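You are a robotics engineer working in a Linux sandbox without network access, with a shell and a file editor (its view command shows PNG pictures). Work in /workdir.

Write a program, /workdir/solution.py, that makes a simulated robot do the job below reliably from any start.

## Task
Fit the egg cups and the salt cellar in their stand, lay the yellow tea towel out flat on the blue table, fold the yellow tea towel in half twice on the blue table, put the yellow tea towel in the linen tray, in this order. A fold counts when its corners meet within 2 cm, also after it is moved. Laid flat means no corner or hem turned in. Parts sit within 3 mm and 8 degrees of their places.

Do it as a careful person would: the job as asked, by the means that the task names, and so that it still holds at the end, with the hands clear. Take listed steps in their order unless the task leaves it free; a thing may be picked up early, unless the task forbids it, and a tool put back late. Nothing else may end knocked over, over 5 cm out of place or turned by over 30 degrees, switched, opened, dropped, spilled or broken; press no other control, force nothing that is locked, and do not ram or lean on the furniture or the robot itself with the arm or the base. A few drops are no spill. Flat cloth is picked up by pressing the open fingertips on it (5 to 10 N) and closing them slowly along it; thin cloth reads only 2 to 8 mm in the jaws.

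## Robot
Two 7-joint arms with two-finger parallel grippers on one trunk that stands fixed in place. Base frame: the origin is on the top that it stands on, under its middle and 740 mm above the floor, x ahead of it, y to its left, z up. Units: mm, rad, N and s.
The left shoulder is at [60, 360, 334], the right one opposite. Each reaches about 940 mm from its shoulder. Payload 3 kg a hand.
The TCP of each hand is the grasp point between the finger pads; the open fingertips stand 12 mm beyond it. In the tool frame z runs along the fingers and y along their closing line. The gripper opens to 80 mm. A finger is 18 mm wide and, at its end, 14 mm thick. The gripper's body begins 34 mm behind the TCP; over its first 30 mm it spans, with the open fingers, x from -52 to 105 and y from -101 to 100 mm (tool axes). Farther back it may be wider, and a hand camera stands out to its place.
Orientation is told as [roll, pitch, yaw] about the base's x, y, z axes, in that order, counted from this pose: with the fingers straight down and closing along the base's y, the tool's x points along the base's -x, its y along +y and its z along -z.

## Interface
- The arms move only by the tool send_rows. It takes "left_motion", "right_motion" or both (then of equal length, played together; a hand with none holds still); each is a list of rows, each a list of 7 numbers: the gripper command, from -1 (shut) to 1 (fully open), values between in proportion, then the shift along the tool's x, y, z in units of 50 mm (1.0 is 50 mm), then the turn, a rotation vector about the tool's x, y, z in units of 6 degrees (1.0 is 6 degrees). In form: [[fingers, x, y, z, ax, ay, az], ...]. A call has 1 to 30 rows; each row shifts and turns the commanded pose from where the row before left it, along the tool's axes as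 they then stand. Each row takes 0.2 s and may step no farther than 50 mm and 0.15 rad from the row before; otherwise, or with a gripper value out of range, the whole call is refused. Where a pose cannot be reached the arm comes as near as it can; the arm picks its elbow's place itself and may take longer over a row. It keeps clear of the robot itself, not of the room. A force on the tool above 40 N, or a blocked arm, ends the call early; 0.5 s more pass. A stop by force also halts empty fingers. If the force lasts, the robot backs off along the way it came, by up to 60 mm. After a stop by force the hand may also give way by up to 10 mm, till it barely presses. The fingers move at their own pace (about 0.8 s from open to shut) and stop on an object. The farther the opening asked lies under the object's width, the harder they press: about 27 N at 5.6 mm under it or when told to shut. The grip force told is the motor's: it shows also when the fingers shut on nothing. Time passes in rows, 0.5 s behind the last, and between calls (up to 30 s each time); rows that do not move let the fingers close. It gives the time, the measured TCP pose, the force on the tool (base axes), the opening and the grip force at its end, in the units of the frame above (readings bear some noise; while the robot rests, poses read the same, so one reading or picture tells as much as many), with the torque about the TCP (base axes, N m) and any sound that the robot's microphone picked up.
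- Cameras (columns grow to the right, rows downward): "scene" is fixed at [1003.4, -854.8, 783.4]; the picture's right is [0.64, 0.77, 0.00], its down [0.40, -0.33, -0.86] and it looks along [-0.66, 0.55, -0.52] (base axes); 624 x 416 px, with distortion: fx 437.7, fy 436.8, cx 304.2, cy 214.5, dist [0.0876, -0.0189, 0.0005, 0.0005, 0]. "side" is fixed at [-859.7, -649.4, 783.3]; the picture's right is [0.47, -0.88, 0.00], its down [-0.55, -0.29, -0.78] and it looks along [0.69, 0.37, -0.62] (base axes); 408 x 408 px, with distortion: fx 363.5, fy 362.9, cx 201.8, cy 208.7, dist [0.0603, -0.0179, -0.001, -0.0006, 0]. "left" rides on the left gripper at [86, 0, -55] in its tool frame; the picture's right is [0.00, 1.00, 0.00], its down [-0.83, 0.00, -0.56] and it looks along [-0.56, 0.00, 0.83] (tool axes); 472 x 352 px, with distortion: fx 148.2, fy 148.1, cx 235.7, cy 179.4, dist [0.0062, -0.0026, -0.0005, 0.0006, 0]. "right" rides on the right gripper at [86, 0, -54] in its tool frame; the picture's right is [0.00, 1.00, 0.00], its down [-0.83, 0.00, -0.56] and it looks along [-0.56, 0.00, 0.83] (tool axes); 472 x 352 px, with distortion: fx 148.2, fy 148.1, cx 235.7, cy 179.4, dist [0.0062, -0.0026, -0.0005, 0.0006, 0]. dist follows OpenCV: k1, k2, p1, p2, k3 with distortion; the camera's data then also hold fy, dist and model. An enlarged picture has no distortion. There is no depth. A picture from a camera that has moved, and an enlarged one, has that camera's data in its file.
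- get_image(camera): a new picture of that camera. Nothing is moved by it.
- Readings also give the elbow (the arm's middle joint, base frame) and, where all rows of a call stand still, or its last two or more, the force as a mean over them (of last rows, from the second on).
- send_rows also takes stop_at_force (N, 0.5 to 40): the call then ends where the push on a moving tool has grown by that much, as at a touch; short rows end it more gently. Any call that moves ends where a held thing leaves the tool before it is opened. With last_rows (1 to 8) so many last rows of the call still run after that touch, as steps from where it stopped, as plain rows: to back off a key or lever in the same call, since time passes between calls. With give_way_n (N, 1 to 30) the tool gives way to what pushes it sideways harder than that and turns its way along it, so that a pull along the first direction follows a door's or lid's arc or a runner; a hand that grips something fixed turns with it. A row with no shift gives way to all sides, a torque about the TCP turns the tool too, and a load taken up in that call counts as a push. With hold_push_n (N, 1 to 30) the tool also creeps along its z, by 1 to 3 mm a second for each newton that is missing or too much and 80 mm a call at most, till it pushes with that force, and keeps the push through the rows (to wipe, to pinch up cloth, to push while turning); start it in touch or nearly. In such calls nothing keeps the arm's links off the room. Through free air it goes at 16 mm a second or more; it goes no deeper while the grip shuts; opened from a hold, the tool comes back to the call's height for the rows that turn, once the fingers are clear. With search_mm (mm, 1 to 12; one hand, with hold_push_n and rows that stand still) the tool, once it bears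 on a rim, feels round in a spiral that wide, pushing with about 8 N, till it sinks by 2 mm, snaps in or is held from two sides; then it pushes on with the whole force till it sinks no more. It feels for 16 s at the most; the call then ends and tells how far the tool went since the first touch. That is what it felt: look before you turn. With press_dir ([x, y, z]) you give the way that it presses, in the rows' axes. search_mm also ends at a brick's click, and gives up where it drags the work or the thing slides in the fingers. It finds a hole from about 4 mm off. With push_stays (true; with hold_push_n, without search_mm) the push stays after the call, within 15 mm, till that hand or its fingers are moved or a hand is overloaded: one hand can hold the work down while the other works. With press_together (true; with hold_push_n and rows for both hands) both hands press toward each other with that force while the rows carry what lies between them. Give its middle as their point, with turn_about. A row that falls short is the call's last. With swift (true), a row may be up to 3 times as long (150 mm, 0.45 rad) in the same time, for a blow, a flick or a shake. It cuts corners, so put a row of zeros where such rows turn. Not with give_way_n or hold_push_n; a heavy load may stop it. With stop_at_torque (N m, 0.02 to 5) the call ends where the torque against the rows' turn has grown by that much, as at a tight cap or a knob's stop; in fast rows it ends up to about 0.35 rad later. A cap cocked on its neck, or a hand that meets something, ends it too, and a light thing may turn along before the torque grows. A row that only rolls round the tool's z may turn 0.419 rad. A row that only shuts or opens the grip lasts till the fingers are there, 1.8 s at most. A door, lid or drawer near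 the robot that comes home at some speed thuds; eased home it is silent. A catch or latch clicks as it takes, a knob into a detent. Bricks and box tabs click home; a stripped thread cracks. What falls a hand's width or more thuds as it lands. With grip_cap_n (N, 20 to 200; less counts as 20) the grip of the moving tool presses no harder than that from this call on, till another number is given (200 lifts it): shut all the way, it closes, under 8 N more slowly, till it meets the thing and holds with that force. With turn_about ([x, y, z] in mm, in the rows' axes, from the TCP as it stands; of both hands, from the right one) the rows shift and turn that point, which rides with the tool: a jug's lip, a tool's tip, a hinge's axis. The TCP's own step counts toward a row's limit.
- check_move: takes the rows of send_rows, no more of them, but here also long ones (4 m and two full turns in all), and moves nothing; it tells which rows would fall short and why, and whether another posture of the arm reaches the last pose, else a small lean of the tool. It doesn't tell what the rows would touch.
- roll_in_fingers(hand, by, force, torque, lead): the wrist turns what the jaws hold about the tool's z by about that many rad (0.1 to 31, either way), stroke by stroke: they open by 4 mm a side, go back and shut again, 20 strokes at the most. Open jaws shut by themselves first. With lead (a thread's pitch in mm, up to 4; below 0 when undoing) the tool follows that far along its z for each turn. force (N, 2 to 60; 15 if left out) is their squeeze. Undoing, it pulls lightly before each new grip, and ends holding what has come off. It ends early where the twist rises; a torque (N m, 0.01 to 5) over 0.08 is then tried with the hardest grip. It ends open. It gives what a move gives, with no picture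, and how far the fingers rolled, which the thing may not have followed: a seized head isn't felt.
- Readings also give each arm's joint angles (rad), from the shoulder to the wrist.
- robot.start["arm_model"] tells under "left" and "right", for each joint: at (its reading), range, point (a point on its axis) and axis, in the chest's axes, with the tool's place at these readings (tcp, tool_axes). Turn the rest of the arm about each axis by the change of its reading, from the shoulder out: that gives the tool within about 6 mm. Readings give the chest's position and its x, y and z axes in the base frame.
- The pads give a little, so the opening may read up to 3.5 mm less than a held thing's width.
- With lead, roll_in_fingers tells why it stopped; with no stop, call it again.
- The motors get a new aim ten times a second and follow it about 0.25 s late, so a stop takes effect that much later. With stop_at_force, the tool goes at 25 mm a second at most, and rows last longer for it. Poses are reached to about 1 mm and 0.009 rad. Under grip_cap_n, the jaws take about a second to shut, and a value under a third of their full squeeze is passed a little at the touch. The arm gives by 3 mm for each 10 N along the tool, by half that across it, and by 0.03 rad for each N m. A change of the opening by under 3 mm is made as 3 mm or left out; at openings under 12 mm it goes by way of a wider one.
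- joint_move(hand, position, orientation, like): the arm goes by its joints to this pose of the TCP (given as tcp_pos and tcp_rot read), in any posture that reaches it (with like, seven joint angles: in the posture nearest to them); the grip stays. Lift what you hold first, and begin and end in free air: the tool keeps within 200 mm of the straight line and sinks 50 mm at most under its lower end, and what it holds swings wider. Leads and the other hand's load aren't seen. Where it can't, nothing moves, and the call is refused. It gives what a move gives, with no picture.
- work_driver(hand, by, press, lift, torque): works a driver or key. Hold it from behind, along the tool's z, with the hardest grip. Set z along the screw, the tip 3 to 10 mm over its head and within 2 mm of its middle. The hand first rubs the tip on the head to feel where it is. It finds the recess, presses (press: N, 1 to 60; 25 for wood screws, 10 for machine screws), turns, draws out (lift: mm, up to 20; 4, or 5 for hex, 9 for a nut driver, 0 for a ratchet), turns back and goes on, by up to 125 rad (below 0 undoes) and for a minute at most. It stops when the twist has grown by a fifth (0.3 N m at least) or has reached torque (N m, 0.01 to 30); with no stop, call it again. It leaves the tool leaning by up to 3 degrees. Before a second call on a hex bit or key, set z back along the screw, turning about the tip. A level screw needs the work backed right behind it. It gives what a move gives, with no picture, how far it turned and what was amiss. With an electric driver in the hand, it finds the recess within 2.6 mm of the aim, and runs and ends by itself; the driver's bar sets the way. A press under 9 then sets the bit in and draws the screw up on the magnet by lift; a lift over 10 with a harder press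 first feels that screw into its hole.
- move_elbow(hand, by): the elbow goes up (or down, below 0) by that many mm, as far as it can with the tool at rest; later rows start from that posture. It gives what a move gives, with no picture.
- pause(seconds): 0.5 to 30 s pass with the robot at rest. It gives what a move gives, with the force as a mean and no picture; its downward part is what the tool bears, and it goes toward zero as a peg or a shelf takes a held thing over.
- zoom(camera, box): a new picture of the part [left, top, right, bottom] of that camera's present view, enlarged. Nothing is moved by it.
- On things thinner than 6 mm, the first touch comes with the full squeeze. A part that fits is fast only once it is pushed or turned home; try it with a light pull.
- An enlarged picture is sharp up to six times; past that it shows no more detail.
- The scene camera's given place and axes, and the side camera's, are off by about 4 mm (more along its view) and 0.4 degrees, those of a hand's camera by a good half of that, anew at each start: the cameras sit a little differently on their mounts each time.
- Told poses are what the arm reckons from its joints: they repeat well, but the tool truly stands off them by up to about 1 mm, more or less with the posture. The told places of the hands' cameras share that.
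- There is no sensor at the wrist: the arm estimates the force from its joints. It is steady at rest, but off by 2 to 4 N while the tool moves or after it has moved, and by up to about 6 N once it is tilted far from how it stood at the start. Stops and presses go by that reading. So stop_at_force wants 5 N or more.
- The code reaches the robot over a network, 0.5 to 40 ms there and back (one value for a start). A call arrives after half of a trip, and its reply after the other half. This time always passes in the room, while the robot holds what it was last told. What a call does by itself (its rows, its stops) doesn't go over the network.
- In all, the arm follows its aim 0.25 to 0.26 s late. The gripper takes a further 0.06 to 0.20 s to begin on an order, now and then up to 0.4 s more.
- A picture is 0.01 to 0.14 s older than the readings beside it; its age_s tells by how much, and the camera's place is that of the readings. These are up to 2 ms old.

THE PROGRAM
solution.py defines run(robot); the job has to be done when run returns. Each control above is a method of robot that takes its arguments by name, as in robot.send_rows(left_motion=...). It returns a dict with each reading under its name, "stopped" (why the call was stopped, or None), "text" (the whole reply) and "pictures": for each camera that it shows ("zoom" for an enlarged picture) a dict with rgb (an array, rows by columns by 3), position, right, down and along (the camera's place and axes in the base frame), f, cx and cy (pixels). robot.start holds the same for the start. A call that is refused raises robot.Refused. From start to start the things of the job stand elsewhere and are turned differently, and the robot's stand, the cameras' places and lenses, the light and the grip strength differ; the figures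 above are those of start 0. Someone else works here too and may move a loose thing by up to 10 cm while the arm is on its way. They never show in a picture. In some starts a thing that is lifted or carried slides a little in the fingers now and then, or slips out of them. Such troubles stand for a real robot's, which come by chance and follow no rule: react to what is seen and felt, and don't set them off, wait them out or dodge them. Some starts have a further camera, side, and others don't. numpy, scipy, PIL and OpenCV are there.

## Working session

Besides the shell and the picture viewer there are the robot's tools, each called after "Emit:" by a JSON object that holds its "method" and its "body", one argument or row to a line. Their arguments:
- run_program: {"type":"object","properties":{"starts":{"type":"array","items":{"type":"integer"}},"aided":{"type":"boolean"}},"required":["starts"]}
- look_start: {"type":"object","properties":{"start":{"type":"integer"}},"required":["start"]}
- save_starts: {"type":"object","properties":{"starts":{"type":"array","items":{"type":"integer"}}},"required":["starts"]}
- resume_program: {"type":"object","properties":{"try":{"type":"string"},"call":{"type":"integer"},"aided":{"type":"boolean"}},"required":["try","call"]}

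Start 0 reads:
t: 0.0
left_tcp_pos: [557.6, -42.4, 348.7]
left_tcp_rot: [-0.002, 0.0, 0.003]
left_wrist_force: [0.0, 0.0, 0.0]
left_wrist_torque: [0.0, 0.0, 0.0]
left_width: 80.0
left_grip_force: 0.2
left_joint angles: [0.586, 0.271, 0.105, 1.669, -0.028, 1.203, 0.702]
left_elbow: [191.0, 262.0, 617.0]
right_tcp_pos: [439.8, -508.0, 329.3]
right_tcp_rot: [0.0, 0.0, 0.0]
right_wrist_force: [0.0, 0.0, 0.0]
right_wrist_torque: [0.0, 0.0, 0.0]
right_width: 80.0
right_grip_force: 0.0
right_joint angles: [-0.384, -0.422, 0.012, 2.515, 0.005, 1.049, -0.375]
right_elbow: [10.0, -339.0, 655.8]
chest position: [-0.1, -0.1, 334.0]
chest axes: [[1.0, 0.0002, 0.0], [-0.0002, 1.0, 0.0], [0.0, 0.0, 1.0]]
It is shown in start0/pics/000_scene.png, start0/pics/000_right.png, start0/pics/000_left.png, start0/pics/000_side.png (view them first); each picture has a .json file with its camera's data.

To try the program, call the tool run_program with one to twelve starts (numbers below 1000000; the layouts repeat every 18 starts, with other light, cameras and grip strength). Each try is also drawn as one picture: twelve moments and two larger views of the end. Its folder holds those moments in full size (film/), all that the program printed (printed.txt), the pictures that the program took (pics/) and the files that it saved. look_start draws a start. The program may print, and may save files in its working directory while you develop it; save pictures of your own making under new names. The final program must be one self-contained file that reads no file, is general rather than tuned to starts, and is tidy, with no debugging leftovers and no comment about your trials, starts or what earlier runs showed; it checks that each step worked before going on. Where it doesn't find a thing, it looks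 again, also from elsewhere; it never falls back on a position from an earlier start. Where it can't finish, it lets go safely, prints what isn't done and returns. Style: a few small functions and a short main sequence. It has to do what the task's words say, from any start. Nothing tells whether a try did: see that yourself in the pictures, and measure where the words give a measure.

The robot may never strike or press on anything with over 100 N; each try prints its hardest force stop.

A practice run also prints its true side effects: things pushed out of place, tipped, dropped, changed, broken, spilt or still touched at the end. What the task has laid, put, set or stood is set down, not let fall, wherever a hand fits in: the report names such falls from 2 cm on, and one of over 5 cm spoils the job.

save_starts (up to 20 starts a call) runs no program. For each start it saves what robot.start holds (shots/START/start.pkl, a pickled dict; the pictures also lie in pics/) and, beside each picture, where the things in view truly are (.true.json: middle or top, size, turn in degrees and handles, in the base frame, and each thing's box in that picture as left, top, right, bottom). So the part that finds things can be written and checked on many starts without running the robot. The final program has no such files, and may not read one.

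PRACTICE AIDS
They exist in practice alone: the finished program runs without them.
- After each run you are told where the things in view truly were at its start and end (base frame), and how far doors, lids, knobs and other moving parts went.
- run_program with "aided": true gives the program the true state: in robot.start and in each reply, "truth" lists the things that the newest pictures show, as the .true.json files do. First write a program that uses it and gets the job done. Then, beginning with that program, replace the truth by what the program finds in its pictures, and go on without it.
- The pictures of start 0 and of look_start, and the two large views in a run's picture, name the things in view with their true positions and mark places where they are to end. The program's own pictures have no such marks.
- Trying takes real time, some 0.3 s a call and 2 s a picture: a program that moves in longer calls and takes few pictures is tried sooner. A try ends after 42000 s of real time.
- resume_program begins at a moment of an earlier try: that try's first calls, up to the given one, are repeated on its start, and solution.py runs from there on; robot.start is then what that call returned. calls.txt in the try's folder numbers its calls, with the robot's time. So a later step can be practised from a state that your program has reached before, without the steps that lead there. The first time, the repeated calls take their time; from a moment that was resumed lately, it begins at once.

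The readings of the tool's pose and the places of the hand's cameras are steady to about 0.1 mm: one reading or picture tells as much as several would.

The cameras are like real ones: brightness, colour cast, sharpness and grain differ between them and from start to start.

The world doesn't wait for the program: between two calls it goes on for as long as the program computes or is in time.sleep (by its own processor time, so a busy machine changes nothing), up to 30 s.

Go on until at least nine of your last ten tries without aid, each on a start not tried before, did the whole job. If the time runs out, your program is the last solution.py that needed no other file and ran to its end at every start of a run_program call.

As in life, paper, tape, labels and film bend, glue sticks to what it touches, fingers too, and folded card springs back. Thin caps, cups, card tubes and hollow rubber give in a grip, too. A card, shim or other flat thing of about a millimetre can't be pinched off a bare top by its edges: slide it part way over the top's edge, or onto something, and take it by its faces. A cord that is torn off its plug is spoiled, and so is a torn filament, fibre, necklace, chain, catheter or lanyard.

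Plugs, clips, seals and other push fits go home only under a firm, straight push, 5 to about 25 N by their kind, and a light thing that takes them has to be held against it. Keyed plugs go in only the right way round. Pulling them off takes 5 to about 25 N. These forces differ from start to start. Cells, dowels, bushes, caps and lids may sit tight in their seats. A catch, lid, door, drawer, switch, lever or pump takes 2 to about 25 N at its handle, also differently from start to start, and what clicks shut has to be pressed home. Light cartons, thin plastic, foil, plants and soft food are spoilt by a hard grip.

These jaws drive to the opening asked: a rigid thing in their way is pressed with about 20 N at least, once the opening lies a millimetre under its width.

```bash
cd /workdir && ls -laR . | head -50 && cat start0/pics/*.json
```

```text
.:
total 16
drwxr-xr-x  4 agent agent 4096 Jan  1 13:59 .
drwxr-xr-x 22 root  root  4096 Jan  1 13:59 ..
drwxr-xr-x  2 agent agent 4096 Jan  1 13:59 pics
drwxr-xr-x  3 agent agent 4096 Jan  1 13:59 start0

./pics:
total 8
drwxr-xr-x 2 agent agent 4096 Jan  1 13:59 .
drwxr-xr-x 4 agent agent 4096 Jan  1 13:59 ..

./start0:
total 12
drwxr-xr-x 3 agent agent 4096 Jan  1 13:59 .
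drwxr-xr-x 4 agent agent 4096 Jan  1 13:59 ..
drwxr-xr-x 2 agent agent 4096 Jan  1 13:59 pics

./start0/pics:
total 1140
drwxr-xr-x 2 agent agent   4096 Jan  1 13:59 .
drwxr-xr-x 3 agent agent   4096 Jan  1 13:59 ..
-rw-r--r-- 1 agent agent    273 Jan  1  1970 000_left.json
-rw-r--r-- 1 agent agent 229937 Jan  1  1970 000_left.png
-rw-r--r-- 1 agent agent    274 Jan  1  1970 000_right.json
-rw-r--r-- 1 agent agent 225527 Jan  1  1970 000_right.png
-rw-r--r-- 1 agent agent    271 Jan  1  1970 000_scene.json
-rw-r--r-- 1 agent agent 417164 Jan  1  1970 000_scene.png
-rw-r--r-- 1 agent agent    276 Jan  1  1970 000_side.json
-rw-r--r-- 1 agent agent 260425 Jan  1  1970 000_side.png
{"position": [472.5, -42.9, 403.0], "right": [-0.0025, 1.0, -0.0021], "down": [0.8276, 0.0032, 0.5613], "along": [0.5613, -0.0004, -0.8276], "f": 148.2, "cx": 235.7, "cy": 179.4, "fy": 148.1, "dist": [0.0062, -0.0026, -0.0005, 0.0006, 0], "model": "radial", "age_s": 0.049}{"position": [354.4, -508.1, 383.8], "right": [0.0008, 1.0, -0.0006], "down": [0.8275, -0.0004, 0.5615], "along": [0.5615, -0.0009, -0.8275], "f": 148.2, "cx": 235.7, "cy": 179.4, "fy": 148.1, "dist": [0.0062, -0.0026, -0.0005, 0.0006, 0], "model": "radial", "age_s": 0.023}{"position": [1003.4, -854.8, 783.4], "right": [0.642, 0.7667, 0.0], "down": [0.3969, -0.3323, -0.8556], "along": [-0.656, 0.5493, -0.5177], "f": 437.7, "cx": 304.2, "cy": 214.5, "fy": 436.8, "dist": [0.0876, -0.0189, 0.0005, 0.0005, 0], "model": "radial", "age_s": 0.02}{"position": [-859.7, -649.4, 783.3], "right": [0.4722, -0.8815, 0.0], "down": [-0.5504, -0.2949, -0.7811], "along": [0.6885, 0.3689, -0.6244], "f": 363.5, "cx": 201.8, "cy": 208.7, "fy": 362.9, "dist": [0.0603, -0.0179, -0.001, -0.0006, 0], "model": "radial", "age_s": 0.036}
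```

View /workdir/start0/pics/000_scene.png

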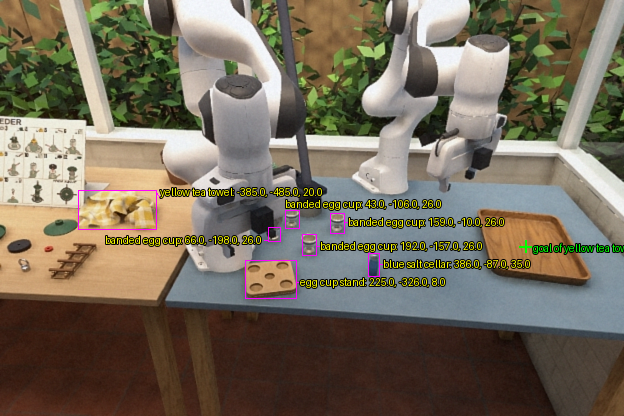

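View /workdir/start0/pics/000_right.png

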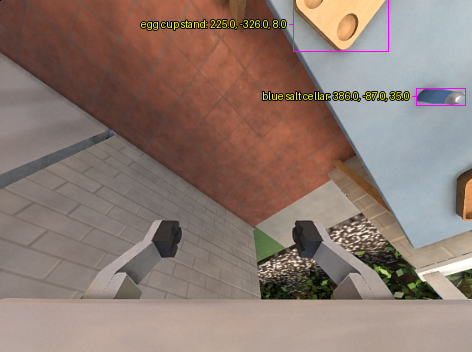

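View /workdir/start0/pics/000_left.png

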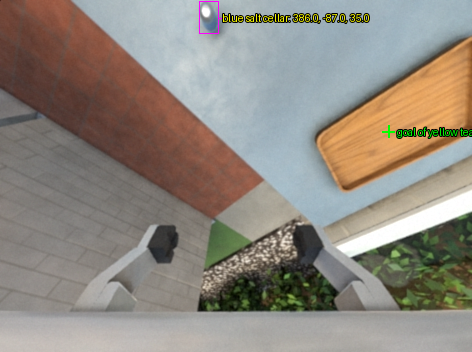

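View /workdir/start0/pics/000_side.png

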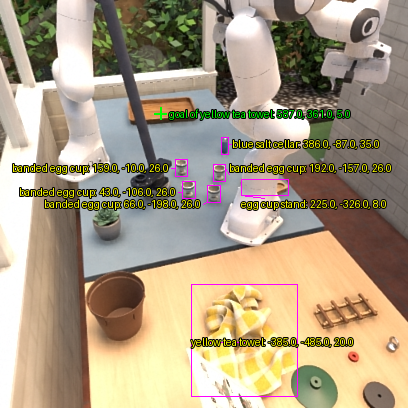

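Emit:
{"method": "save_starts", "body": {
  "starts": [0,1,2,3,4,5,6,7,8,9,10,11,12,13,14,15,16,17]
}}

```text
shots/0: start.pkl, pics/000_scene.true.json, pics/000_right.true.json, pics/000_left.true.json, pics/000_side.true.json
shots/1: start.pkl, pics/000_scene.true.json, pics/000_right.true.json, pics/000_left.true.json, pics/000_side.true.json
shots/2: start.pkl, pics/000_scene.true.json, pics/000_right.true.json, pics/000_left.true.json, pics/000_side.true.json
shots/3: start.pkl, pics/000_scene.true.json, pics/000_right.true.json, pics/000_left.true.json, pics/000_side.true.json
shots/4: start.pkl, pics/000_scene.true.json, pics/000_right.true.json, pics/000_left.true.json, pics/000_side.true.json
shots/5: start.pkl, pics/000_scene.true.json, pics/000_right.true.json, pics/000_left.true.json, pics/000_side.true.json
shots/6: start.pkl, pics/000_scene.true.json, pics/000_right.true.json, pics/000_left.true.json, pics/000_side.true.json
shots/7: start.pkl, pics/000_scene.true.json, pics/000_right.true.json, pics/000_left.true.json, pics/000_side.true.json
shots/8: start.pkl, pics/000_scene.true.json, pics/000_right.true.json, pics/000_left.true.json, pics/000_side.true.json
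shots/9: start.pkl, pics/000_scene.true.json, pics/000_right.true.json, pics/000_left.true.json, pics/000_side.true.json
shots/10: start.pkl, pics/000_scene.true.json, pics/000_right.true.json, pics/000_left.true.json, pics/000_side.true.json
shots/11: start.pkl, pics/000_scene.true.json, pics/000_right.true.json, pics/000_left.true.json, pics/000_side.true.json
shots/12: start.pkl, pics/000_scene.true.json, pics/000_right.true.json, pics/000_left.true.json, pics/000_side.true.json
shots/13: start.pkl, pics/000_scene.true.json, pics/000_right.true.json, pics/000_left.true.json, pics/000_side.true.json
shots/14: start.pkl, pics/000_scene.true.json, pics/000_right.true.json, pics/000_left.true.json, pics/000_side.true.json
shots/15: start.pkl, pics/000_scene.true.json, pics/000_right.true.json, pics/000_left.true.json, pics/000_side.true.json
shots/16: start.pkl, pics/000_scene.true.json, pics/000_right.true.json, pics/000_left.true.json, pics/000_side.true.json
shots/17: start.pkl, pics/000_scene.true.json, pics/000_right.true.json, pics/000_left.true.json, pics/000_side.true.json
```

```bash
cd /workdir && nproc && free -g && python3 -V && python3 -c "import cv2, scipy, numpy; print(cv2.__version__, scipy.__version__, numpy.__version__)"; pip list 2>/dev/null
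```

```text
2
               total        used        free      shared  buff/cache   available
Mem:               3           0           3           0           0           3
Swap:              0           0           0
Python 3.13.15
4.12.0 1.16.1 2.3.5
```

```bash
cd /workdir && ls shots/0 shots/0/pics && cat shots/0/pics/000_scene.true.json && python3 -c "
import pickle
s=pickle.load(open('shots/0/start.pkl','rb'))
for k,v in s.items():
    if k=='pictures':
        for c,p in v.items(): print(c,{a:(b if a!='rgb' else b.shape) for a,b in p.items()})
    else: print(k,':',v)
"
```

```text
shots/0:
pics
start.pkl

shots/0/pics:
000_left.json
000_left.png
000_left.true.json
000_right.json
000_right.png
000_right.true.json
000_scene.json
000_scene.png
000_scene.true.json
000_side.json
000_side.png
000_side.true.json
{"time_s": 0.0, "things": [{"name": "egg cup stand", "centre": [225.0, -326.0, 8.0], "size": [132.0, 132.0, 16.0], "yaw": -30.0, "tilt": 0, "foot_top_z": [0.0, 16.0], "box": [245, 260, 296, 298]}, {"name": "banded egg cup", "centre": [159.0, -10.0, 26.0], "size": [46.0, 43.0, 52.0], "yaw": -59.0, "tilt": 0, "foot_top_z": [0.0, 52.0], "box": [330, 213, 344, 233]}, {"name": "banded egg cup", "centre": [192.0, -157.0, 26.0], "size": [46.0, 43.0, 52.0], "yaw": -21.0, "tilt": 0, "foot_top_z": [0.0, 52.0], "box": [302, 234, 316, 255]}, {"name": "banded egg cup", "centre": [43.0, -106.0, 26.0], "size": [46.0, 43.0, 52.0], "yaw": 57.0, "tilt": 0, "foot_top_z": [0.0, 52.0], "box": [285, 210, 299, 228]}, {"name": "banded egg cup", "centre": [66.0, -198.0, 26.0], "size": [46.0, 43.0, 52.0], "yaw": 20.0, "tilt": 0, "foot_top_z": [0.0, 52.0], "box": [268, 227, 280, 241]}, {"name": "blue salt cellar", "centre": [386.0, -87.0, 35.0], "size": [29.0, 29.0, 70.0], "yaw": 143.0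, "tilt": 0, "foot_top_z": [0.0, 70.0], "box": [368, 253, 379, 276]}, {"name": "yellow tea towel", "centre": [-385.0, -485.0, 20.0], "corners": [[-399.0, -640.0, 1.0], [-231.0, -452.0, 1.0], [-489.0, -415.0, 20.0], [-536.0, -567.0, 14.0]], "top_z": 72.0, "own_corners": [[-231.0, -452.0, 1.0], [-343.0, -502.0, 1.0], [-403.0, -473.0, 42.0], [-399.0, -640.0, 1.0]], "lies_open": 0.25, "box": [78, 190, 156, 229]}, {"name": "blue table", "top": [290.0, 134.0, 0.0], "size": [1250.0, 750.0], "yaw": -135.0}, {"name": "linen tray inside", "top": [587.0, 361.0, 5.0], "size": [219.0, 309.0], "yaw": -141.0}]}stopped : None
text : t: 0.0
left_tcp_pos: [557.6, -42.4, 348.7]
left_tcp_rot: [-0.002, 0.0, 0.003]
left_wrist_force: [0.0, 0.0, 0.0]
left_wrist_torque: [0.0, 0.0, 0.0]
left_width: 80.0
left_grip_force: 0.2
left_joint angles: [0.586, 0.271, 0.105, 1.669, -0.028, 1.203, 0.702]
left_elbow: [191.0, 262.0, 617.0]
right_tcp_pos: [439.8, -508.0, 329.3]
right_tcp_rot: [0.0, 0.0, 0.0]
right_wrist_force: [0.0, 0.0, 0.0]
right_wrist_torque: [0.0, 0.0, 0.0]
right_width: 80.0
right_grip_force: 0.0
right_joint angles: [-0.384, -0.422, 0.012, 2.515, 0.005, 1.049, -0.375]
right_elbow: [10.0, -339.0, 655.8]
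chest position: [-0.1, -0.1, 334.0]
chest axes: [[1.0, 0.0002, 0.0], [-0.0002, 1.0, 0.0], [0.0, 0.0, 1.0]]
t : 0.0
left_tcp_pos : [557.6, -42.4, 348.7]
left_tcp_rot : [-0.002, 0.0, 0.003]
left_wrist_force : [0.0, 0.0, 0.0]
left_wrist_torque : [0.0, 0.0, 0.0]
left_width : 80.0
left_grip_force : 0.2
left_joint angles : [0.586, 0.271, 0.105, 1.669, -0.028, 1.203, 0.702]
left_elbow : [191.0, 262.0, 617.0]
right_tcp_pos : [439.8, -508.0, 329.3]
right_tcp_rot : [0.0, 0.0, 0.0]
right_wrist_force : [0.0, 0.0, 0.0]
right_wrist_torque : [0.0, 0.0, 0.0]
right_width : 80.0
right_grip_force : 0.0
right_joint angles : [-0.384, -0.422, 0.012, 2.515, 0.005, 1.049, -0.375]
right_elbow : [10.0, -339.0, 655.8]
chest position : [-0.1, -0.1, 334.0]
chest axes : [[1.0, 0.0002, 0.0], [-0.0002, 1.0, 0.0], [0.0, 0.0, 1.0]]
scene {'position': array([1003.4, -854.8,  783.4]), 'right': array([0.642 , 0.7667, 0.    ]), 'down': array([ 0.3969, -0.3323, -0.8556]), 'along': array([-0.656 ,  0.5493, -0.5177]), 'f': 437.7, 'cx': 304.2, 'cy': 214.5, 'fy': 436.8, 'dist': array([ 0.0876, -0.0189,  0.0005,  0.0005,  0.    ]), 'model': 'radial', 'age_s': 0.02, 'rgb': (416, 624, 3)}
right {'position': array([ 354.4, -508.1,  383.8]), 'right': array([ 8.e-04,  1.e+00, -6.e-04]), 'down': array([ 8.275e-01, -4.000e-04,  5.615e-01]), 'along': array([ 0.5615, -0.0009, -0.8275]), 'f': 148.2, 'cx': 235.7, 'cy': 179.4, 'fy': 148.1, 'dist': array([ 0.0062, -0.0026, -0.0005,  0.0006,  0.    ]), 'model': 'radial', 'age_s': 0.023, 'rgb': (352, 472, 3)}
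left {'position': array([472.5, -42.9, 403. ]), 'right': array([-0.0025,  1.    , -0.0021]), 'down': array([0.8276, 0.0032, 0.5613]), 'along': array([ 5.613e-01, -4.000e-04, -8.276e-01]), 'f': 148.2, 'cx': 235.7, 'cy': 179.4, 'fy': 148.1, 'dist': array([ 0.0062, -0.0026, -0.0005,  0.0006,  0.    ]), 'model': 'radial', 'age_s': 0.049, 'rgb': (352, 472, 3)}
side {'position': array([-859.7, -649.4,  783.3]), 'right': array([ 0.4722, -0.8815,  0.    ]), 'down': array([-0.5504, -0.2949, -0.7811]), 'along': array([ 0.6885,  0.3689, -0.6244]), 'f': 363.5, 'cx': 201.8, 'cy': 208.7, 'fy': 362.9, 'dist': array([ 0.0603, -0.0179, -0.001 , -0.0006,  0.    ]), 'model': 'radial', 'age_s': 0.036, 'rgb': (408, 408, 3)}
arm_model : {'left': {'at': [0.58695, 0.27105, 0.10507, 1.66853, -0.02862, 1.20236, 0.70162], 'range': [[-2.86234, 2.86234], [-1.72788, 1.72788], [-2.86234, 2.86234], [0.10472, 3.03687], [-2.86234, 2.86234], [-0.57596, 3.12414], [-3.64774, 2.07694]], 'point': [[60.0, 360.0, 0.0], [60.0, 360.0, 0.0], [130.4, 313.1, 304.5], [191.5, 262.2, 282.5], [490.1, 14.4, 221.6], [490.1, 14.4, 221.6], [557.5, -42.4, 114.7]], 'axis': [[0.0, 0.0, -1.0], [0.5539, 0.8326, 0.0], [-0.2229, 0.1483, -0.9635], [0.6349, 0.7721, -0.0281], [-0.7144, 0.6006, 0.359], [0.6431, 0.7658, -0.0013], [-0.0001, 0.0018, 1.0]], 'slides': [False, False, False, False, False, False, False], 'tcp': [557.5, -42.6, 14.7], 'tool_axes': [[-1.0, -0.0031, -0.0001], [-0.0031, 1.0, -0.0018], [0.0001, -0.0018, -1.0]]}, 'right': {'at': [-0.38397, -0.42289, 0.01169, 2.51554, 0.00524, 1.04859, -0.37594], 'range': [[-2.86234, 2.86234], [-1.72788, 1.72788], [-2.86234, 2.86234], [0.10472, 3.03687], [-2.86234, 2.86234], [-0.57596, 3.12414], [-3.64774, 2.07694]], 'point': [[60.0, -360.0, 0.0], [60.0, -360.0, 0.0], [-60.2, -311.4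, 288.2], [9.9, -338.7, 322.1], [357.9, -475.6, 202.2], [357.9, -475.6, 202.2], [439.8, -508.0, 95.2]], 'axis': [[0.0, 0.0, 1.0], [0.3746, 0.9272, 0.0], [-0.3805, 0.1537, 0.9119], [0.3646, 0.9311, -0.0048], [0.8063, -0.3183, -0.4985], [0.367, 0.9302, -0.0003], [0.0003, -0.0005, -1.0]], 'slides': [False, False, False, False, False, False, False], 'tcp': [439.9, -508.0, -4.8], 'tool_axes': [[-1.0, -0.0002, -0.0003], [-0.0002, 1.0, -0.0005], [0.0003, -0.0005, -1.0]]}}
```

```bash
cd /workdir && mkdir -p dev && cat > dev/mont.py <<'E'
import pickle, numpy as np, cv2, sys
def load(i): return pickle.load(open(f'/workdir/shots/{i}/start.pkl','rb'))
for g in range(3):
    ims=[]
    for i in range(g*6,g*6+6):
        im=load(i)['pictures']['scene']['rgb'][:,:,::-1].copy()
        cv2.putText(im,str(i),(5,25),0,0.9,(0,0,255),2)
        ims.append(im)
    cv2.imwrite(f'/workdir/dev/m_scene{g}.png',np.vstack([np.hstack(ims[k*2:k*2+2]) for k in range(3)]))
ims=[]
for i in range(18):
    p=load(i)['pictures']
    im=p['side']['rgb'][:,:,::-1].copy() if 'side' in p else np.zeros((408,408,3),np.uint8)
    im=cv2.resize(im,(408,408))
    cv2.putText(im,str(i),(5,25),0,0.9,(0,0,255),2)
    ims.append(im)
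for g in range(2):
    cv2.imwrite(f'/workdir/dev/m_side{g}.png',np.vstack([np.hstack(ims[g*9+k*3:g*9+k*3+3]) for k in range(3)]))
E
python3 dev/mont.py; python3 - <<'E'
import json,glob,pickle
for i in range(18):
    s=pickle.load(open(f'/workdir/shots/{i}/start.pkl','rb'))
    th={}
    for f in sorted(glob.glob(f'/workdir/shots/{i}/pics/*.true.json')):
        for t in json.load(open(f))['things']:
            th[(t['name'],tuple(t.get('centre',t.get('top'))))]=t
    print('==',i,s['left_tcp_pos'],s['right_tcp_pos'],s['chest position'],{c:(p['rgb'].shape[:2],p['f'],list(map(float,p['position']))) for c,p in s['pictures'].items() if c in('scene','side')})
    for k,t in sorted(th.items()):
        print('  ',t['name'],k[1],t.get('size'),t.get('yaw'),t.get('top_z',''),t.get('lies_open',''))
E
```

```text
== 0 [557.6, -42.4, 348.7] [439.8, -508.0, 329.3] [-0.1, -0.1, 334.0] {'scene': ((416, 624), 437.7, [1003.4, -854.8, 783.4]), 'side': ((408, 408), 363.5, [-859.7, -649.4, 783.3])}
   banded egg cup (43.0, -106.0, 26.0) [46.0, 43.0, 52.0] 57.0  
   banded egg cup (66.0, -198.0, 26.0) [46.0, 43.0, 52.0] 20.0  
   banded egg cup (159.0, -10.0, 26.0) [46.0, 43.0, 52.0] -59.0  
   banded egg cup (192.0, -157.0, 26.0) [46.0, 43.0, 52.0] -21.0  
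   blue salt cellar (386.0, -87.0, 35.0) [29.0, 29.0, 70.0] 143.0  
   blue table (290.0, 134.0, 0.0) [1250.0, 750.0] -135.0  
   egg cup stand (225.0, -326.0, 8.0) [132.0, 132.0, 16.0] -30.0  
   linen tray inside (587.0, 361.0, 5.0) [219.0, 309.0] -141.0  
   yellow tea towel (-385.0, -485.0, 20.0) None None 72.0 0.25
== 1 [669.6, -50.8, 252.0] [406.9, -540.4, 302.9] [-0.1, -0.0, 333.8] {'scene': ((416, 624), 391.9, [-770.6, -264.2, 974.0]), 'side': ((408, 408), 550.6, [-1248.1, -1060.5, 1161.0])}
   banded egg cup (-112.0, -57.0, 26.0) [46.0, 43.0, 52.0] 88.0  
   banded egg cup (134.0, -64.0, 26.0) [46.0, 43.0, 52.0] 173.0  
   banded egg cup (199.0, -130.0, 26.0) [46.0, 43.0, 52.0] -33.0  
   banded egg cup (257.0, -70.0, 26.0) [46.0, 43.0, 52.0] 146.0  
   blue salt cellar (321.0, -13.0, 35.0) [29.0, 29.0, 70.0] 46.0  
   blue table (290.0, 205.0, 0.0) [1250.0, 750.0] -135.0  
   egg cup stand (152.0, -247.0, 8.0) [132.0, 132.0, 16.0] 134.0  
   linen tray inside (610.0, 409.0, 5.0) [219.0, 309.0] -145.0  
   yellow tea towel (-373.0, -388.0, 23.0) None None 81.0 0.22
== 2 [624.4, -46.6, 305.7] [68.4, -780.2, 282.3] [-0.0, -0.0, 333.9] {'scene': ((416, 624), 372.4, [735.7, -930.9, 1123.2]), 'side': ((408, 408), 243.7, [1073.6, -376.6, 1123.3])}
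   banded egg cup (199.0, -373.0, 26.0) [46.0, 43.0, 52.0] -37.0  
   banded egg cup (326.0, -532.0, 26.0) [46.0, 43.0, 52.0] 41.0  
   banded egg cup (390.0, -382.0, 26.0) [46.0, 43.0, 52.0] -21.0  
   banded egg cup (531.0, -319.0, 26.0) [46.0, 43.0, 52.0] 13.0  
   blue salt cellar (168.0, -447.0, 35.0) [29.0, 29.0, 70.0] 1.0  
   blue table (210.0, -100.0, 0.0) [1250.0, 750.0] -90.0  
   egg cup stand (474.0, -502.0, 8.0) [132.0, 132.0, 16.0] 95.0  
   linen tray inside (361.0, 365.0, 5.0) [219.0, 309.0] -89.0  
   plastic plant pot (-85.0, -910.0, 60.0) [130.0, 130.0, 120.0] -90.0  
   succulent (-85.0, -570.0, 53.0) [84.0, 84.0, 105.0] 160.0  
   yellow tea towel (144.0, -906.0, 22.0) None None 76.0 0.25
== 3 [484.9, -8.5, 312.5] [344.5, -381.7, 342.1] [0.2, -0.1, 333.9] {'scene': ((416, 624), 564.1, [397.5, -1204.7, 1025.5]), 'side': ((408, 408), 374.0, [944.2, -468.3, 863.4])}
   banded egg cup (12.0, -182.0, 26.0) [46.0, 43.0, 52.0] -101.0  
   banded egg cup (59.0, 126.0, 26.0) [46.0, 43.0, 52.0] -52.0  
   banded egg cup (80.0, -86.0, 26.0) [46.0, 43.0, 52.0] -86.0  
   banded egg cup (395.0, -122.0, 26.0) [46.0, 43.0, 52.0] -156.0  
   blue salt cellar (435.0, -20.0, 35.0) [29.0, 29.0, 70.0] 14.0  
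   blue table (290.0, 205.0, 0.0) [1250.0, 750.0] -135.0  
   egg cup stand (196.0, -264.0, 8.0) [132.0, 132.0, 16.0] -122.0  
   linen tray inside (590.0, 429.0, 5.0) [219.0, 309.0] -141.0  
   yellow tea towel (-367.0, -291.0, 21.0) None None 67.0 0.22
== 4 [556.4, -62.6, 306.9] [385.8, -438.4, 269.6] [0.1, -0.1, 334.0] {'scene': ((416, 624), 516.8, [1450.8, -22.3, 1056.6]), 'side': ((408, 408), 338.8, [55.2, -1337.6, 776.8])}
   banded egg cup (208.0, -534.0, 26.0) [46.0, 43.0, 52.0] -10.0  
   banded egg cup (297.0, -440.0, 26.0) [46.0, 43.0, 52.0] 79.0  
   banded egg cup (360.0, -305.0, 26.0) [46.0, 43.0, 52.0] 86.0  
   banded egg cup (415.0, -403.0, 26.0) [46.0, 43.0, 52.0] -15.0  
   blue salt cellar (549.0, -406.0, 35.0) [29.0, 29.0, 70.0] -147.0  
   blue table (210.0, -100.0, 0.0) [1250.0, 750.0] -90.0  
   egg cup stand (448.0, -540.0, 8.0) [132.0, 132.0, 16.0] 171.0  
   linen tray inside (362.0, 209.0, 5.0) [219.0, 309.0] -102.0  
   yellow tea towel (132.0, -913.0, 24.0) None None 78.0 0.21
== 5 [551.0, -98.9, 303.0] [379.1, -555.3, 273.3] [-0.1, 0.2, 334.0] {'scene': ((416, 624), 348.4, [-643.7, -757.2, 788.0]), 'side': ((408, 408), 339.9, [495.3, -75.2, 1349.4])}
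   banded egg cup (-79.0, -190.0, 26.0) [46.0, 43.0, 52.0] 78.0  
   banded egg cup (9.0, -153.0, 26.0) [46.0, 43.0, 52.0] 153.0  
   banded egg cup (120.0, -208.0, 26.0) [46.0, 43.0, 52.0] -65.0  
   banded egg cup (291.0, -156.0, 26.0) [46.0, 43.0, 52.0] 69.0  
   blue salt cellar (151.0, 100.0, 35.0) [29.0, 29.0, 70.0] -172.0  
   blue table (290.0, 134.0, 0.0) [1250.0, 750.0] -135.0  
   egg cup stand (236.0, -296.0, 8.0) [132.0, 132.0, 16.0] -54.0  
   linen tray inside (637.0, 301.0, 5.0) [219.0, 309.0] -150.0  
   yellow tea towel (-337.0, -369.0, 19.0) None None 67.0 0.27
== 6 [587.6, -74.8, 311.7] [364.4, -497.2, 320.3] [0.0, 0.0, 334.0] {'scene': ((416, 624), 478.7, [960.0, -1225.6, 795.8]), 'side': ((408, 408), 234.8, [1318.4, -14.6, 882.8])}
   banded egg cup (167.0, -597.0, 26.0) [46.0, 43.0, 52.0] -41.0  
   banded egg cup (322.0, -505.0, 26.0) [46.0, 43.0, 52.0] -175.0  
   banded egg cup (390.0, -297.0, 26.0) [46.0, 43.0, 52.0] 51.0  
   banded egg cup (446.0, -578.0, 26.0) [46.0, 43.0, 52.0] 89.0  
   blue salt cellar (492.0, -142.0, 35.0) [29.0, 29.0, 70.0] -86.0  
   blue table (210.0, -100.0, 0.0) [1250.0, 750.0] -90.0  
   egg cup stand (473.0, -443.0, 8.0) [132.0, 132.0, 16.0] -95.0  
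   linen tray inside (351.0, 340.0, 5.0) [219.0, 309.0] -83.0  
   yellow tea towel (169.0, -1029.0, 22.0) None None 76.0 0.22
== 7 [553.5, -56.3, 348.6] [409.3, -532.9, 273.7] [-0.1, 0.2, 334.0] {'scene': ((416, 624), 421.0, [-974.8, -612.0, 1250.2]), 'side': ((408, 408), 280.7, [1046.6, -382.2, 1020.4])}
   banded egg cup (-16.0, -155.0, 26.0) [46.0, 43.0, 52.0] 48.0  
   banded egg cup (78.0, -209.0, 26.0) [46.0, 43.0, 52.0] -65.0  
   banded egg cup (132.0, -134.0, 26.0) [46.0, 43.0, 52.0] 50.0  
   banded egg cup (337.0, -92.0, 26.0) [46.0, 43.0, 52.0] -60.0  
   blue salt cellar (414.0, -118.0, 35.0) [29.0, 29.0, 70.0] 86.0  
   blue table (290.0, 134.0, 0.0) [1250.0, 750.0] -135.0  
   egg cup stand (238.0, -251.0, 8.0) [132.0, 132.0, 16.0] -89.0  
   linen tray inside (625.0, 361.0, 5.0) [219.0, 309.0] -117.0  
   yellow tea towel (-417.0, -422.0, 23.0) None None 77.0 0.25
== 8 [483.9, -32.3, 275.5] [414.3, -528.8, 277.4] [-0.1, 0.0, 333.9] {'scene': ((416, 624), 452.9, [1127.9, -743.0, 958.6]), 'side': ((408, 408), 325.9, [1157.3, 12.8, 1417.0])}
   banded egg cup (333.0, -668.0, 26.0) [46.0, 43.0, 52.0] 168.0  
   banded egg cup (346.0, -361.0, 26.0) [46.0, 43.0, 52.0] -164.0  
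   banded egg cup (363.0, -568.0, 26.0) [46.0, 43.0, 52.0] 129.0  
   banded egg cup (526.0, -179.0, 26.0) [46.0, 43.0, 52.0] 100.0  
   blue salt cellar (338.0, -466.0, 35.0) [29.0, 29.0, 70.0] -83.0  
   blue table (210.0, -100.0, 0.0) [1250.0, 750.0] -90.0  
   egg cup stand (482.0, -436.0, 8.0) [132.0, 132.0, 16.0] 75.0  
   linen tray (315.0, 203.0, 15.0) [235.0, 325.0, 30.0] 82.0  
   linen tray inside (315.0, 203.0, 5.0) [219.0, 309.0] -98.0  
   yellow tea towel (156.0, -1018.0, 21.0) None None 73.0 0.23
== 9 [582.5, -28.5, 253.1] [447.6, -517.2, 302.5] [0.0, 0.0, 334.0] {'scene': ((416, 624), 317.9, [-489.1, -396.3, 1180.2]), 'side': ((408, 408), 350.1, [971.4, -597.8, 1457.0])}
   banded egg cup (-103.0, -71.0, 26.0) [46.0, 43.0, 52.0] -86.0  
   banded egg cup (-5.0, -174.0, 26.0) [46.0, 43.0, 52.0] -15.0  
   banded egg cup (101.0, 13.0, 26.0) [46.0, 43.0, 52.0] 77.0  
   banded egg cup (138.0, -152.0, 26.0) [46.0, 43.0, 52.0] 92.0  
   blue salt cellar (296.0, -56.0, 35.0) [29.0, 29.0, 70.0] -157.0  
   blue table (290.0, 205.0, 0.0) [1250.0, 750.0] -135.0  
   egg cup stand (226.0, -262.0, 8.0) [132.0, 132.0, 16.0] 65.0  
   linen tray inside (723.0, 412.0, 5.0) [219.0, 309.0] -130.0  
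   yellow tea towel (-413.0, -345.0, 20.0) None None 67.0 0.23
== 10 [586.5, -14.3, 301.3] [420.5, -484.8, 303.9] [-0.0, -0.1, 333.9] {'scene': ((416, 624), 342.3, [-541.5, -53.5, 1164.1]), 'side': ((408, 408), 281.0, [1135.3, -295.0, 821.6])}
   banded egg cup (-108.0, -133.0, 26.0) [46.0, 43.0, 52.0] 114.0  
   banded egg cup (86.0, -160.0, 26.0) [46.0, 43.0, 52.0] 95.0  
   banded egg cup (191.0, -75.0, 26.0) [46.0, 43.0, 52.0] -9.0  
   banded egg cup (428.0, -80.0, 26.0) [46.0, 43.0, 52.0] 52.0  
   blue salt cellar (294.0, -83.0, 35.0) [29.0, 29.0, 70.0] 135.0  
   blue table (290.0, 205.0, 0.0) [1250.0, 750.0] -135.0  
   egg cup stand (160.0, -250.0, 8.0) [132.0, 132.0, 16.0] 47.0  
   linen tray inside (653.0, 393.0, 5.0) [219.0, 309.0] -137.0  
   yellow tea towel (-357.0, -312.0, 21.0) None None 79.0 0.23
== 11 [485.2, -10.8, 315.1] [68.5, -779.5, 278.7] [0.1, -0.1, 333.9] {'scene': ((416, 624), 372.1, [947.4, -319.8, 1226.5]), 'side': ((408, 408), 245.5, [1248.0, -753.4, 788.9])}
   banded egg cup (203.0, -582.0, 26.0) [46.0, 43.0, 52.0] -81.0  
   banded egg cup (256.0, -485.0, 26.0) [46.0, 43.0, 52.0] -128.0  
   banded egg cup (348.0, -382.0, 26.0) [46.0, 43.0, 52.0] -123.0  
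   banded egg cup (444.0, -392.0, 26.0) [46.0, 43.0, 52.0] 14.0  
   blue salt cellar (420.0, -237.0, 35.0) [29.0, 29.0, 70.0] -22.0  
   blue table (210.0, -100.0, 0.0) [1250.0, 750.0] -90.0  
   egg cup stand (462.0, -538.0, 8.0) [132.0, 132.0, 16.0] -145.0  
   linen tray inside (342.0, 300.0, 5.0) [219.0, 309.0] -84.0  
   plastic plant pot (-85.0, -910.0, 60.0) [130.0, 130.0, 120.0] -90.0  
   succulent (-85.0, -570.0, 53.0) [84.0, 84.0, 105.0] 160.0  
   yellow tea towel (122.0, -973.0, 22.0) None None 73.0 0.25
== 12 [583.6, -66.1, 265.3] [432.1, -514.7, 242.1] [0.1, -0.1, 333.9] {'scene': ((416, 624), 416.0, [-747.5, -257.1, 1018.6]), 'side': ((408, 408), 368.5, [940.1, -655.9, 1439.0])}
   banded egg cup (34.0, -93.0, 26.0) [46.0, 43.0, 52.0] 39.0  
   banded egg cup (84.0, 71.0, 26.0) [46.0, 43.0, 52.0] 58.0  
   banded egg cup (92.0, -166.0, 26.0) [46.0, 43.0, 52.0] 179.0  
   banded egg cup (209.0, -93.0, 26.0) [46.0, 43.0, 52.0] -24.0  
   blue salt cellar (267.0, -131.0, 35.0) [29.0, 29.0, 70.0] 145.0  
   blue table (290.0, 205.0, 0.0) [1250.0, 750.0] -135.0  
   egg cup stand (220.0, -279.0, 8.0) [132.0, 132.0, 16.0] 60.0  
   linen tray inside (583.0, 343.0, 5.0) [219.0, 309.0] -126.0  
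   yellow tea towel (-384.0, -439.0, 23.0) None None 83.0 0.21
== 13 [517.1, -90.1, 255.7] [68.4, -779.6, 290.2] [-0.1, 0.1, 334.2] {'scene': ((416, 624), 408.0, [1010.9, -484.5, 1099.0]), 'side': ((408, 408), 356.8, [736.2, -1097.7, 944.2])}
   banded egg cup (175.0, -593.0, 26.0) [46.0, 43.0, 52.0] 159.0  
   banded egg cup (235.0, -393.0, 26.0) [46.0, 43.0, 52.0] 125.0  
   banded egg cup (363.0, -316.0, 26.0) [46.0, 43.0, 52.0] 142.0  
   banded egg cup (462.0, -260.0, 26.0) [46.0, 43.0, 52.0] 62.0  
   blue salt cellar (332.0, -459.0, 35.0) [29.0, 29.0, 70.0] -106.0  
   blue table (210.0, -100.0, 0.0) [1250.0, 750.0] -90.0  
   egg cup stand (510.0, -509.0, 8.0) [132.0, 132.0, 16.0] -166.0  
   linen tray (366.0, 241.0, 15.0) [235.0, 325.0, 30.0] 67.0  
   linen tray inside (366.0, 241.0, 5.0) [219.0, 309.0] -113.0  
   plastic plant pot (-85.0, -910.0, 60.0) [130.0, 130.0, 120.0] -90.0  
   succulent (-85.0, -570.0, 53.0) [84.0, 84.0, 105.0] 160.0  
   yellow tea towel (178.0, -908.0, 21.0) None None 68.0 0.21
== 14 [518.3, -60.6, 262.4] [418.8, -443.9, 287.9] [0.1, -0.2, 334.1] {'scene': ((416, 624), 397.1, [-563.5, -197.3, 1147.1]), 'side': ((408, 408), 316.0, [292.6, 838.0, 1026.7])}
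   banded egg cup (89.0, -93.0, 26.0) [46.0, 43.0, 52.0] -158.0  
   banded egg cup (182.0, -29.0, 26.0) [46.0, 43.0, 52.0] 96.0  
   banded egg cup (288.0, -32.0, 26.0) [46.0, 43.0, 52.0] -55.0  
   banded egg cup (394.0, -46.0, 26.0) [46.0, 43.0, 52.0] 6.0  
   blue salt cellar (267.0, -172.0, 35.0) [29.0, 29.0, 70.0] -117.0  
   blue table (290.0, 205.0, 0.0) [1250.0, 750.0] -135.0  
   egg cup stand (163.0, -253.0, 8.0) [132.0, 132.0, 16.0] -125.0  
   linen tray inside (599.0, 414.0, 5.0) [219.0, 309.0] -135.0  
   yellow tea towel (-315.0, -339.0, 22.0) None None 75.0 0.27
== 15 [625.3, -0.0, 339.4] [429.3, -512.0, 311.4] [0.1, 0.0, 334.0] {'scene': ((416, 624), 453.4, [-997.6, -587.2, 1162.2]), 'side': ((408, 408), 412.1, [220.3, -1341.3, 1162.3])}
   banded egg cup (39.0, -206.0, 26.0) [46.0, 43.0, 52.0] -26.0  
   banded egg cup (118.0, -86.0, 26.0) [46.0, 43.0, 52.0] 120.0  
   banded egg cup (176.0, -215.0, 26.0) [46.0, 43.0, 52.0] -69.0  
   banded egg cup (286.0, -151.0, 26.0) [46.0, 43.0, 52.0] -118.0  
   blue salt cellar (236.0, -97.0, 35.0) [29.0, 29.0, 70.0] -122.0  
   blue table (290.0, 134.0, 0.0) [1250.0, 750.0] -135.0  
   egg cup stand (229.0, -333.0, 8.0) [132.0, 132.0, 16.0] -137.0  
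   linen tray inside (634.0, 391.0, 5.0) [219.0, 309.0] -118.0  
   yellow tea towel (-356.0, -396.0, 19.0) None None 68.0 0.25
== 16 [574.9, -0.9, 290.0] [68.3, -779.6, 240.3] [0.0, -0.0, 334.0] {'scene': ((416, 624), 433.9, [752.8, 186.1, 1182.6]), 'side': ((408, 408), 350.3, [713.9, -827.9, 1182.6])}
   banded egg cup (283.0, -612.0, 26.0) [46.0, 43.0, 52.0] -121.0  
   banded egg cup (311.0, -471.0, 26.0) [46.0, 43.0, 52.0] 83.0  
   banded egg cup (411.0, -274.0, 26.0) [46.0, 43.0, 52.0] 111.0  
   banded egg cup (423.0, -354.0, 26.0) [46.0, 43.0, 52.0] 3.0  
   blue salt cellar (233.0, -483.0, 35.0) [29.0, 29.0, 70.0] 138.0  
   blue table (210.0, -100.0, 0.0) [1250.0, 750.0] -90.0  
   egg cup stand (461.0, -503.0, 8.0) [132.0, 132.0, 16.0] 31.0  
   linen tray inside (308.0, 264.0, 5.0) [219.0, 309.0] -93.0  
   plastic plant pot (-85.0, -910.0, 60.0) [130.0, 130.0, 120.0] -90.0  
   succulent (-85.0, -570.0, 53.0) [84.0, 84.0, 105.0] 160.0  
   yellow tea towel (137.0, -923.0, 20.0) None None 64.0 0.24
== 17 [566.3, -91.7, 289.7] [425.1, -543.1, 348.1] [0.0, -0.1, 333.8] {'scene': ((416, 624), 315.0, [97.1, -1273.7, 969.7]), 'side': ((408, 408), 318.4, [1455.2, -5.0, 1190.1])}
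   banded egg cup (307.0, -513.0, 26.0) [46.0, 43.0, 52.0] 140.0  
   banded egg cup (314.0, -390.0, 26.0) [46.0, 43.0, 52.0] -150.0  
   banded egg cup (367.0, -621.0, 26.0) [46.0, 43.0, 52.0] 52.0  
   banded egg cup (506.0, -339.0, 26.0) [46.0, 43.0, 52.0] -14.0  
   blue salt cellar (437.0, -288.0, 35.0) [29.0, 29.0, 70.0] 122.0  
   blue table (210.0, -100.0, 0.0) [1250.0, 750.0] -90.0  
   egg cup stand (476.0, -464.0, 8.0) [132.0, 132.0, 16.0] -90.0  
   linen tray inside (372.0, 280.0, 5.0) [219.0, 309.0] -65.0  
   yellow tea towel (177.0, -988.0, 21.0) None None 67.0 0.19
```

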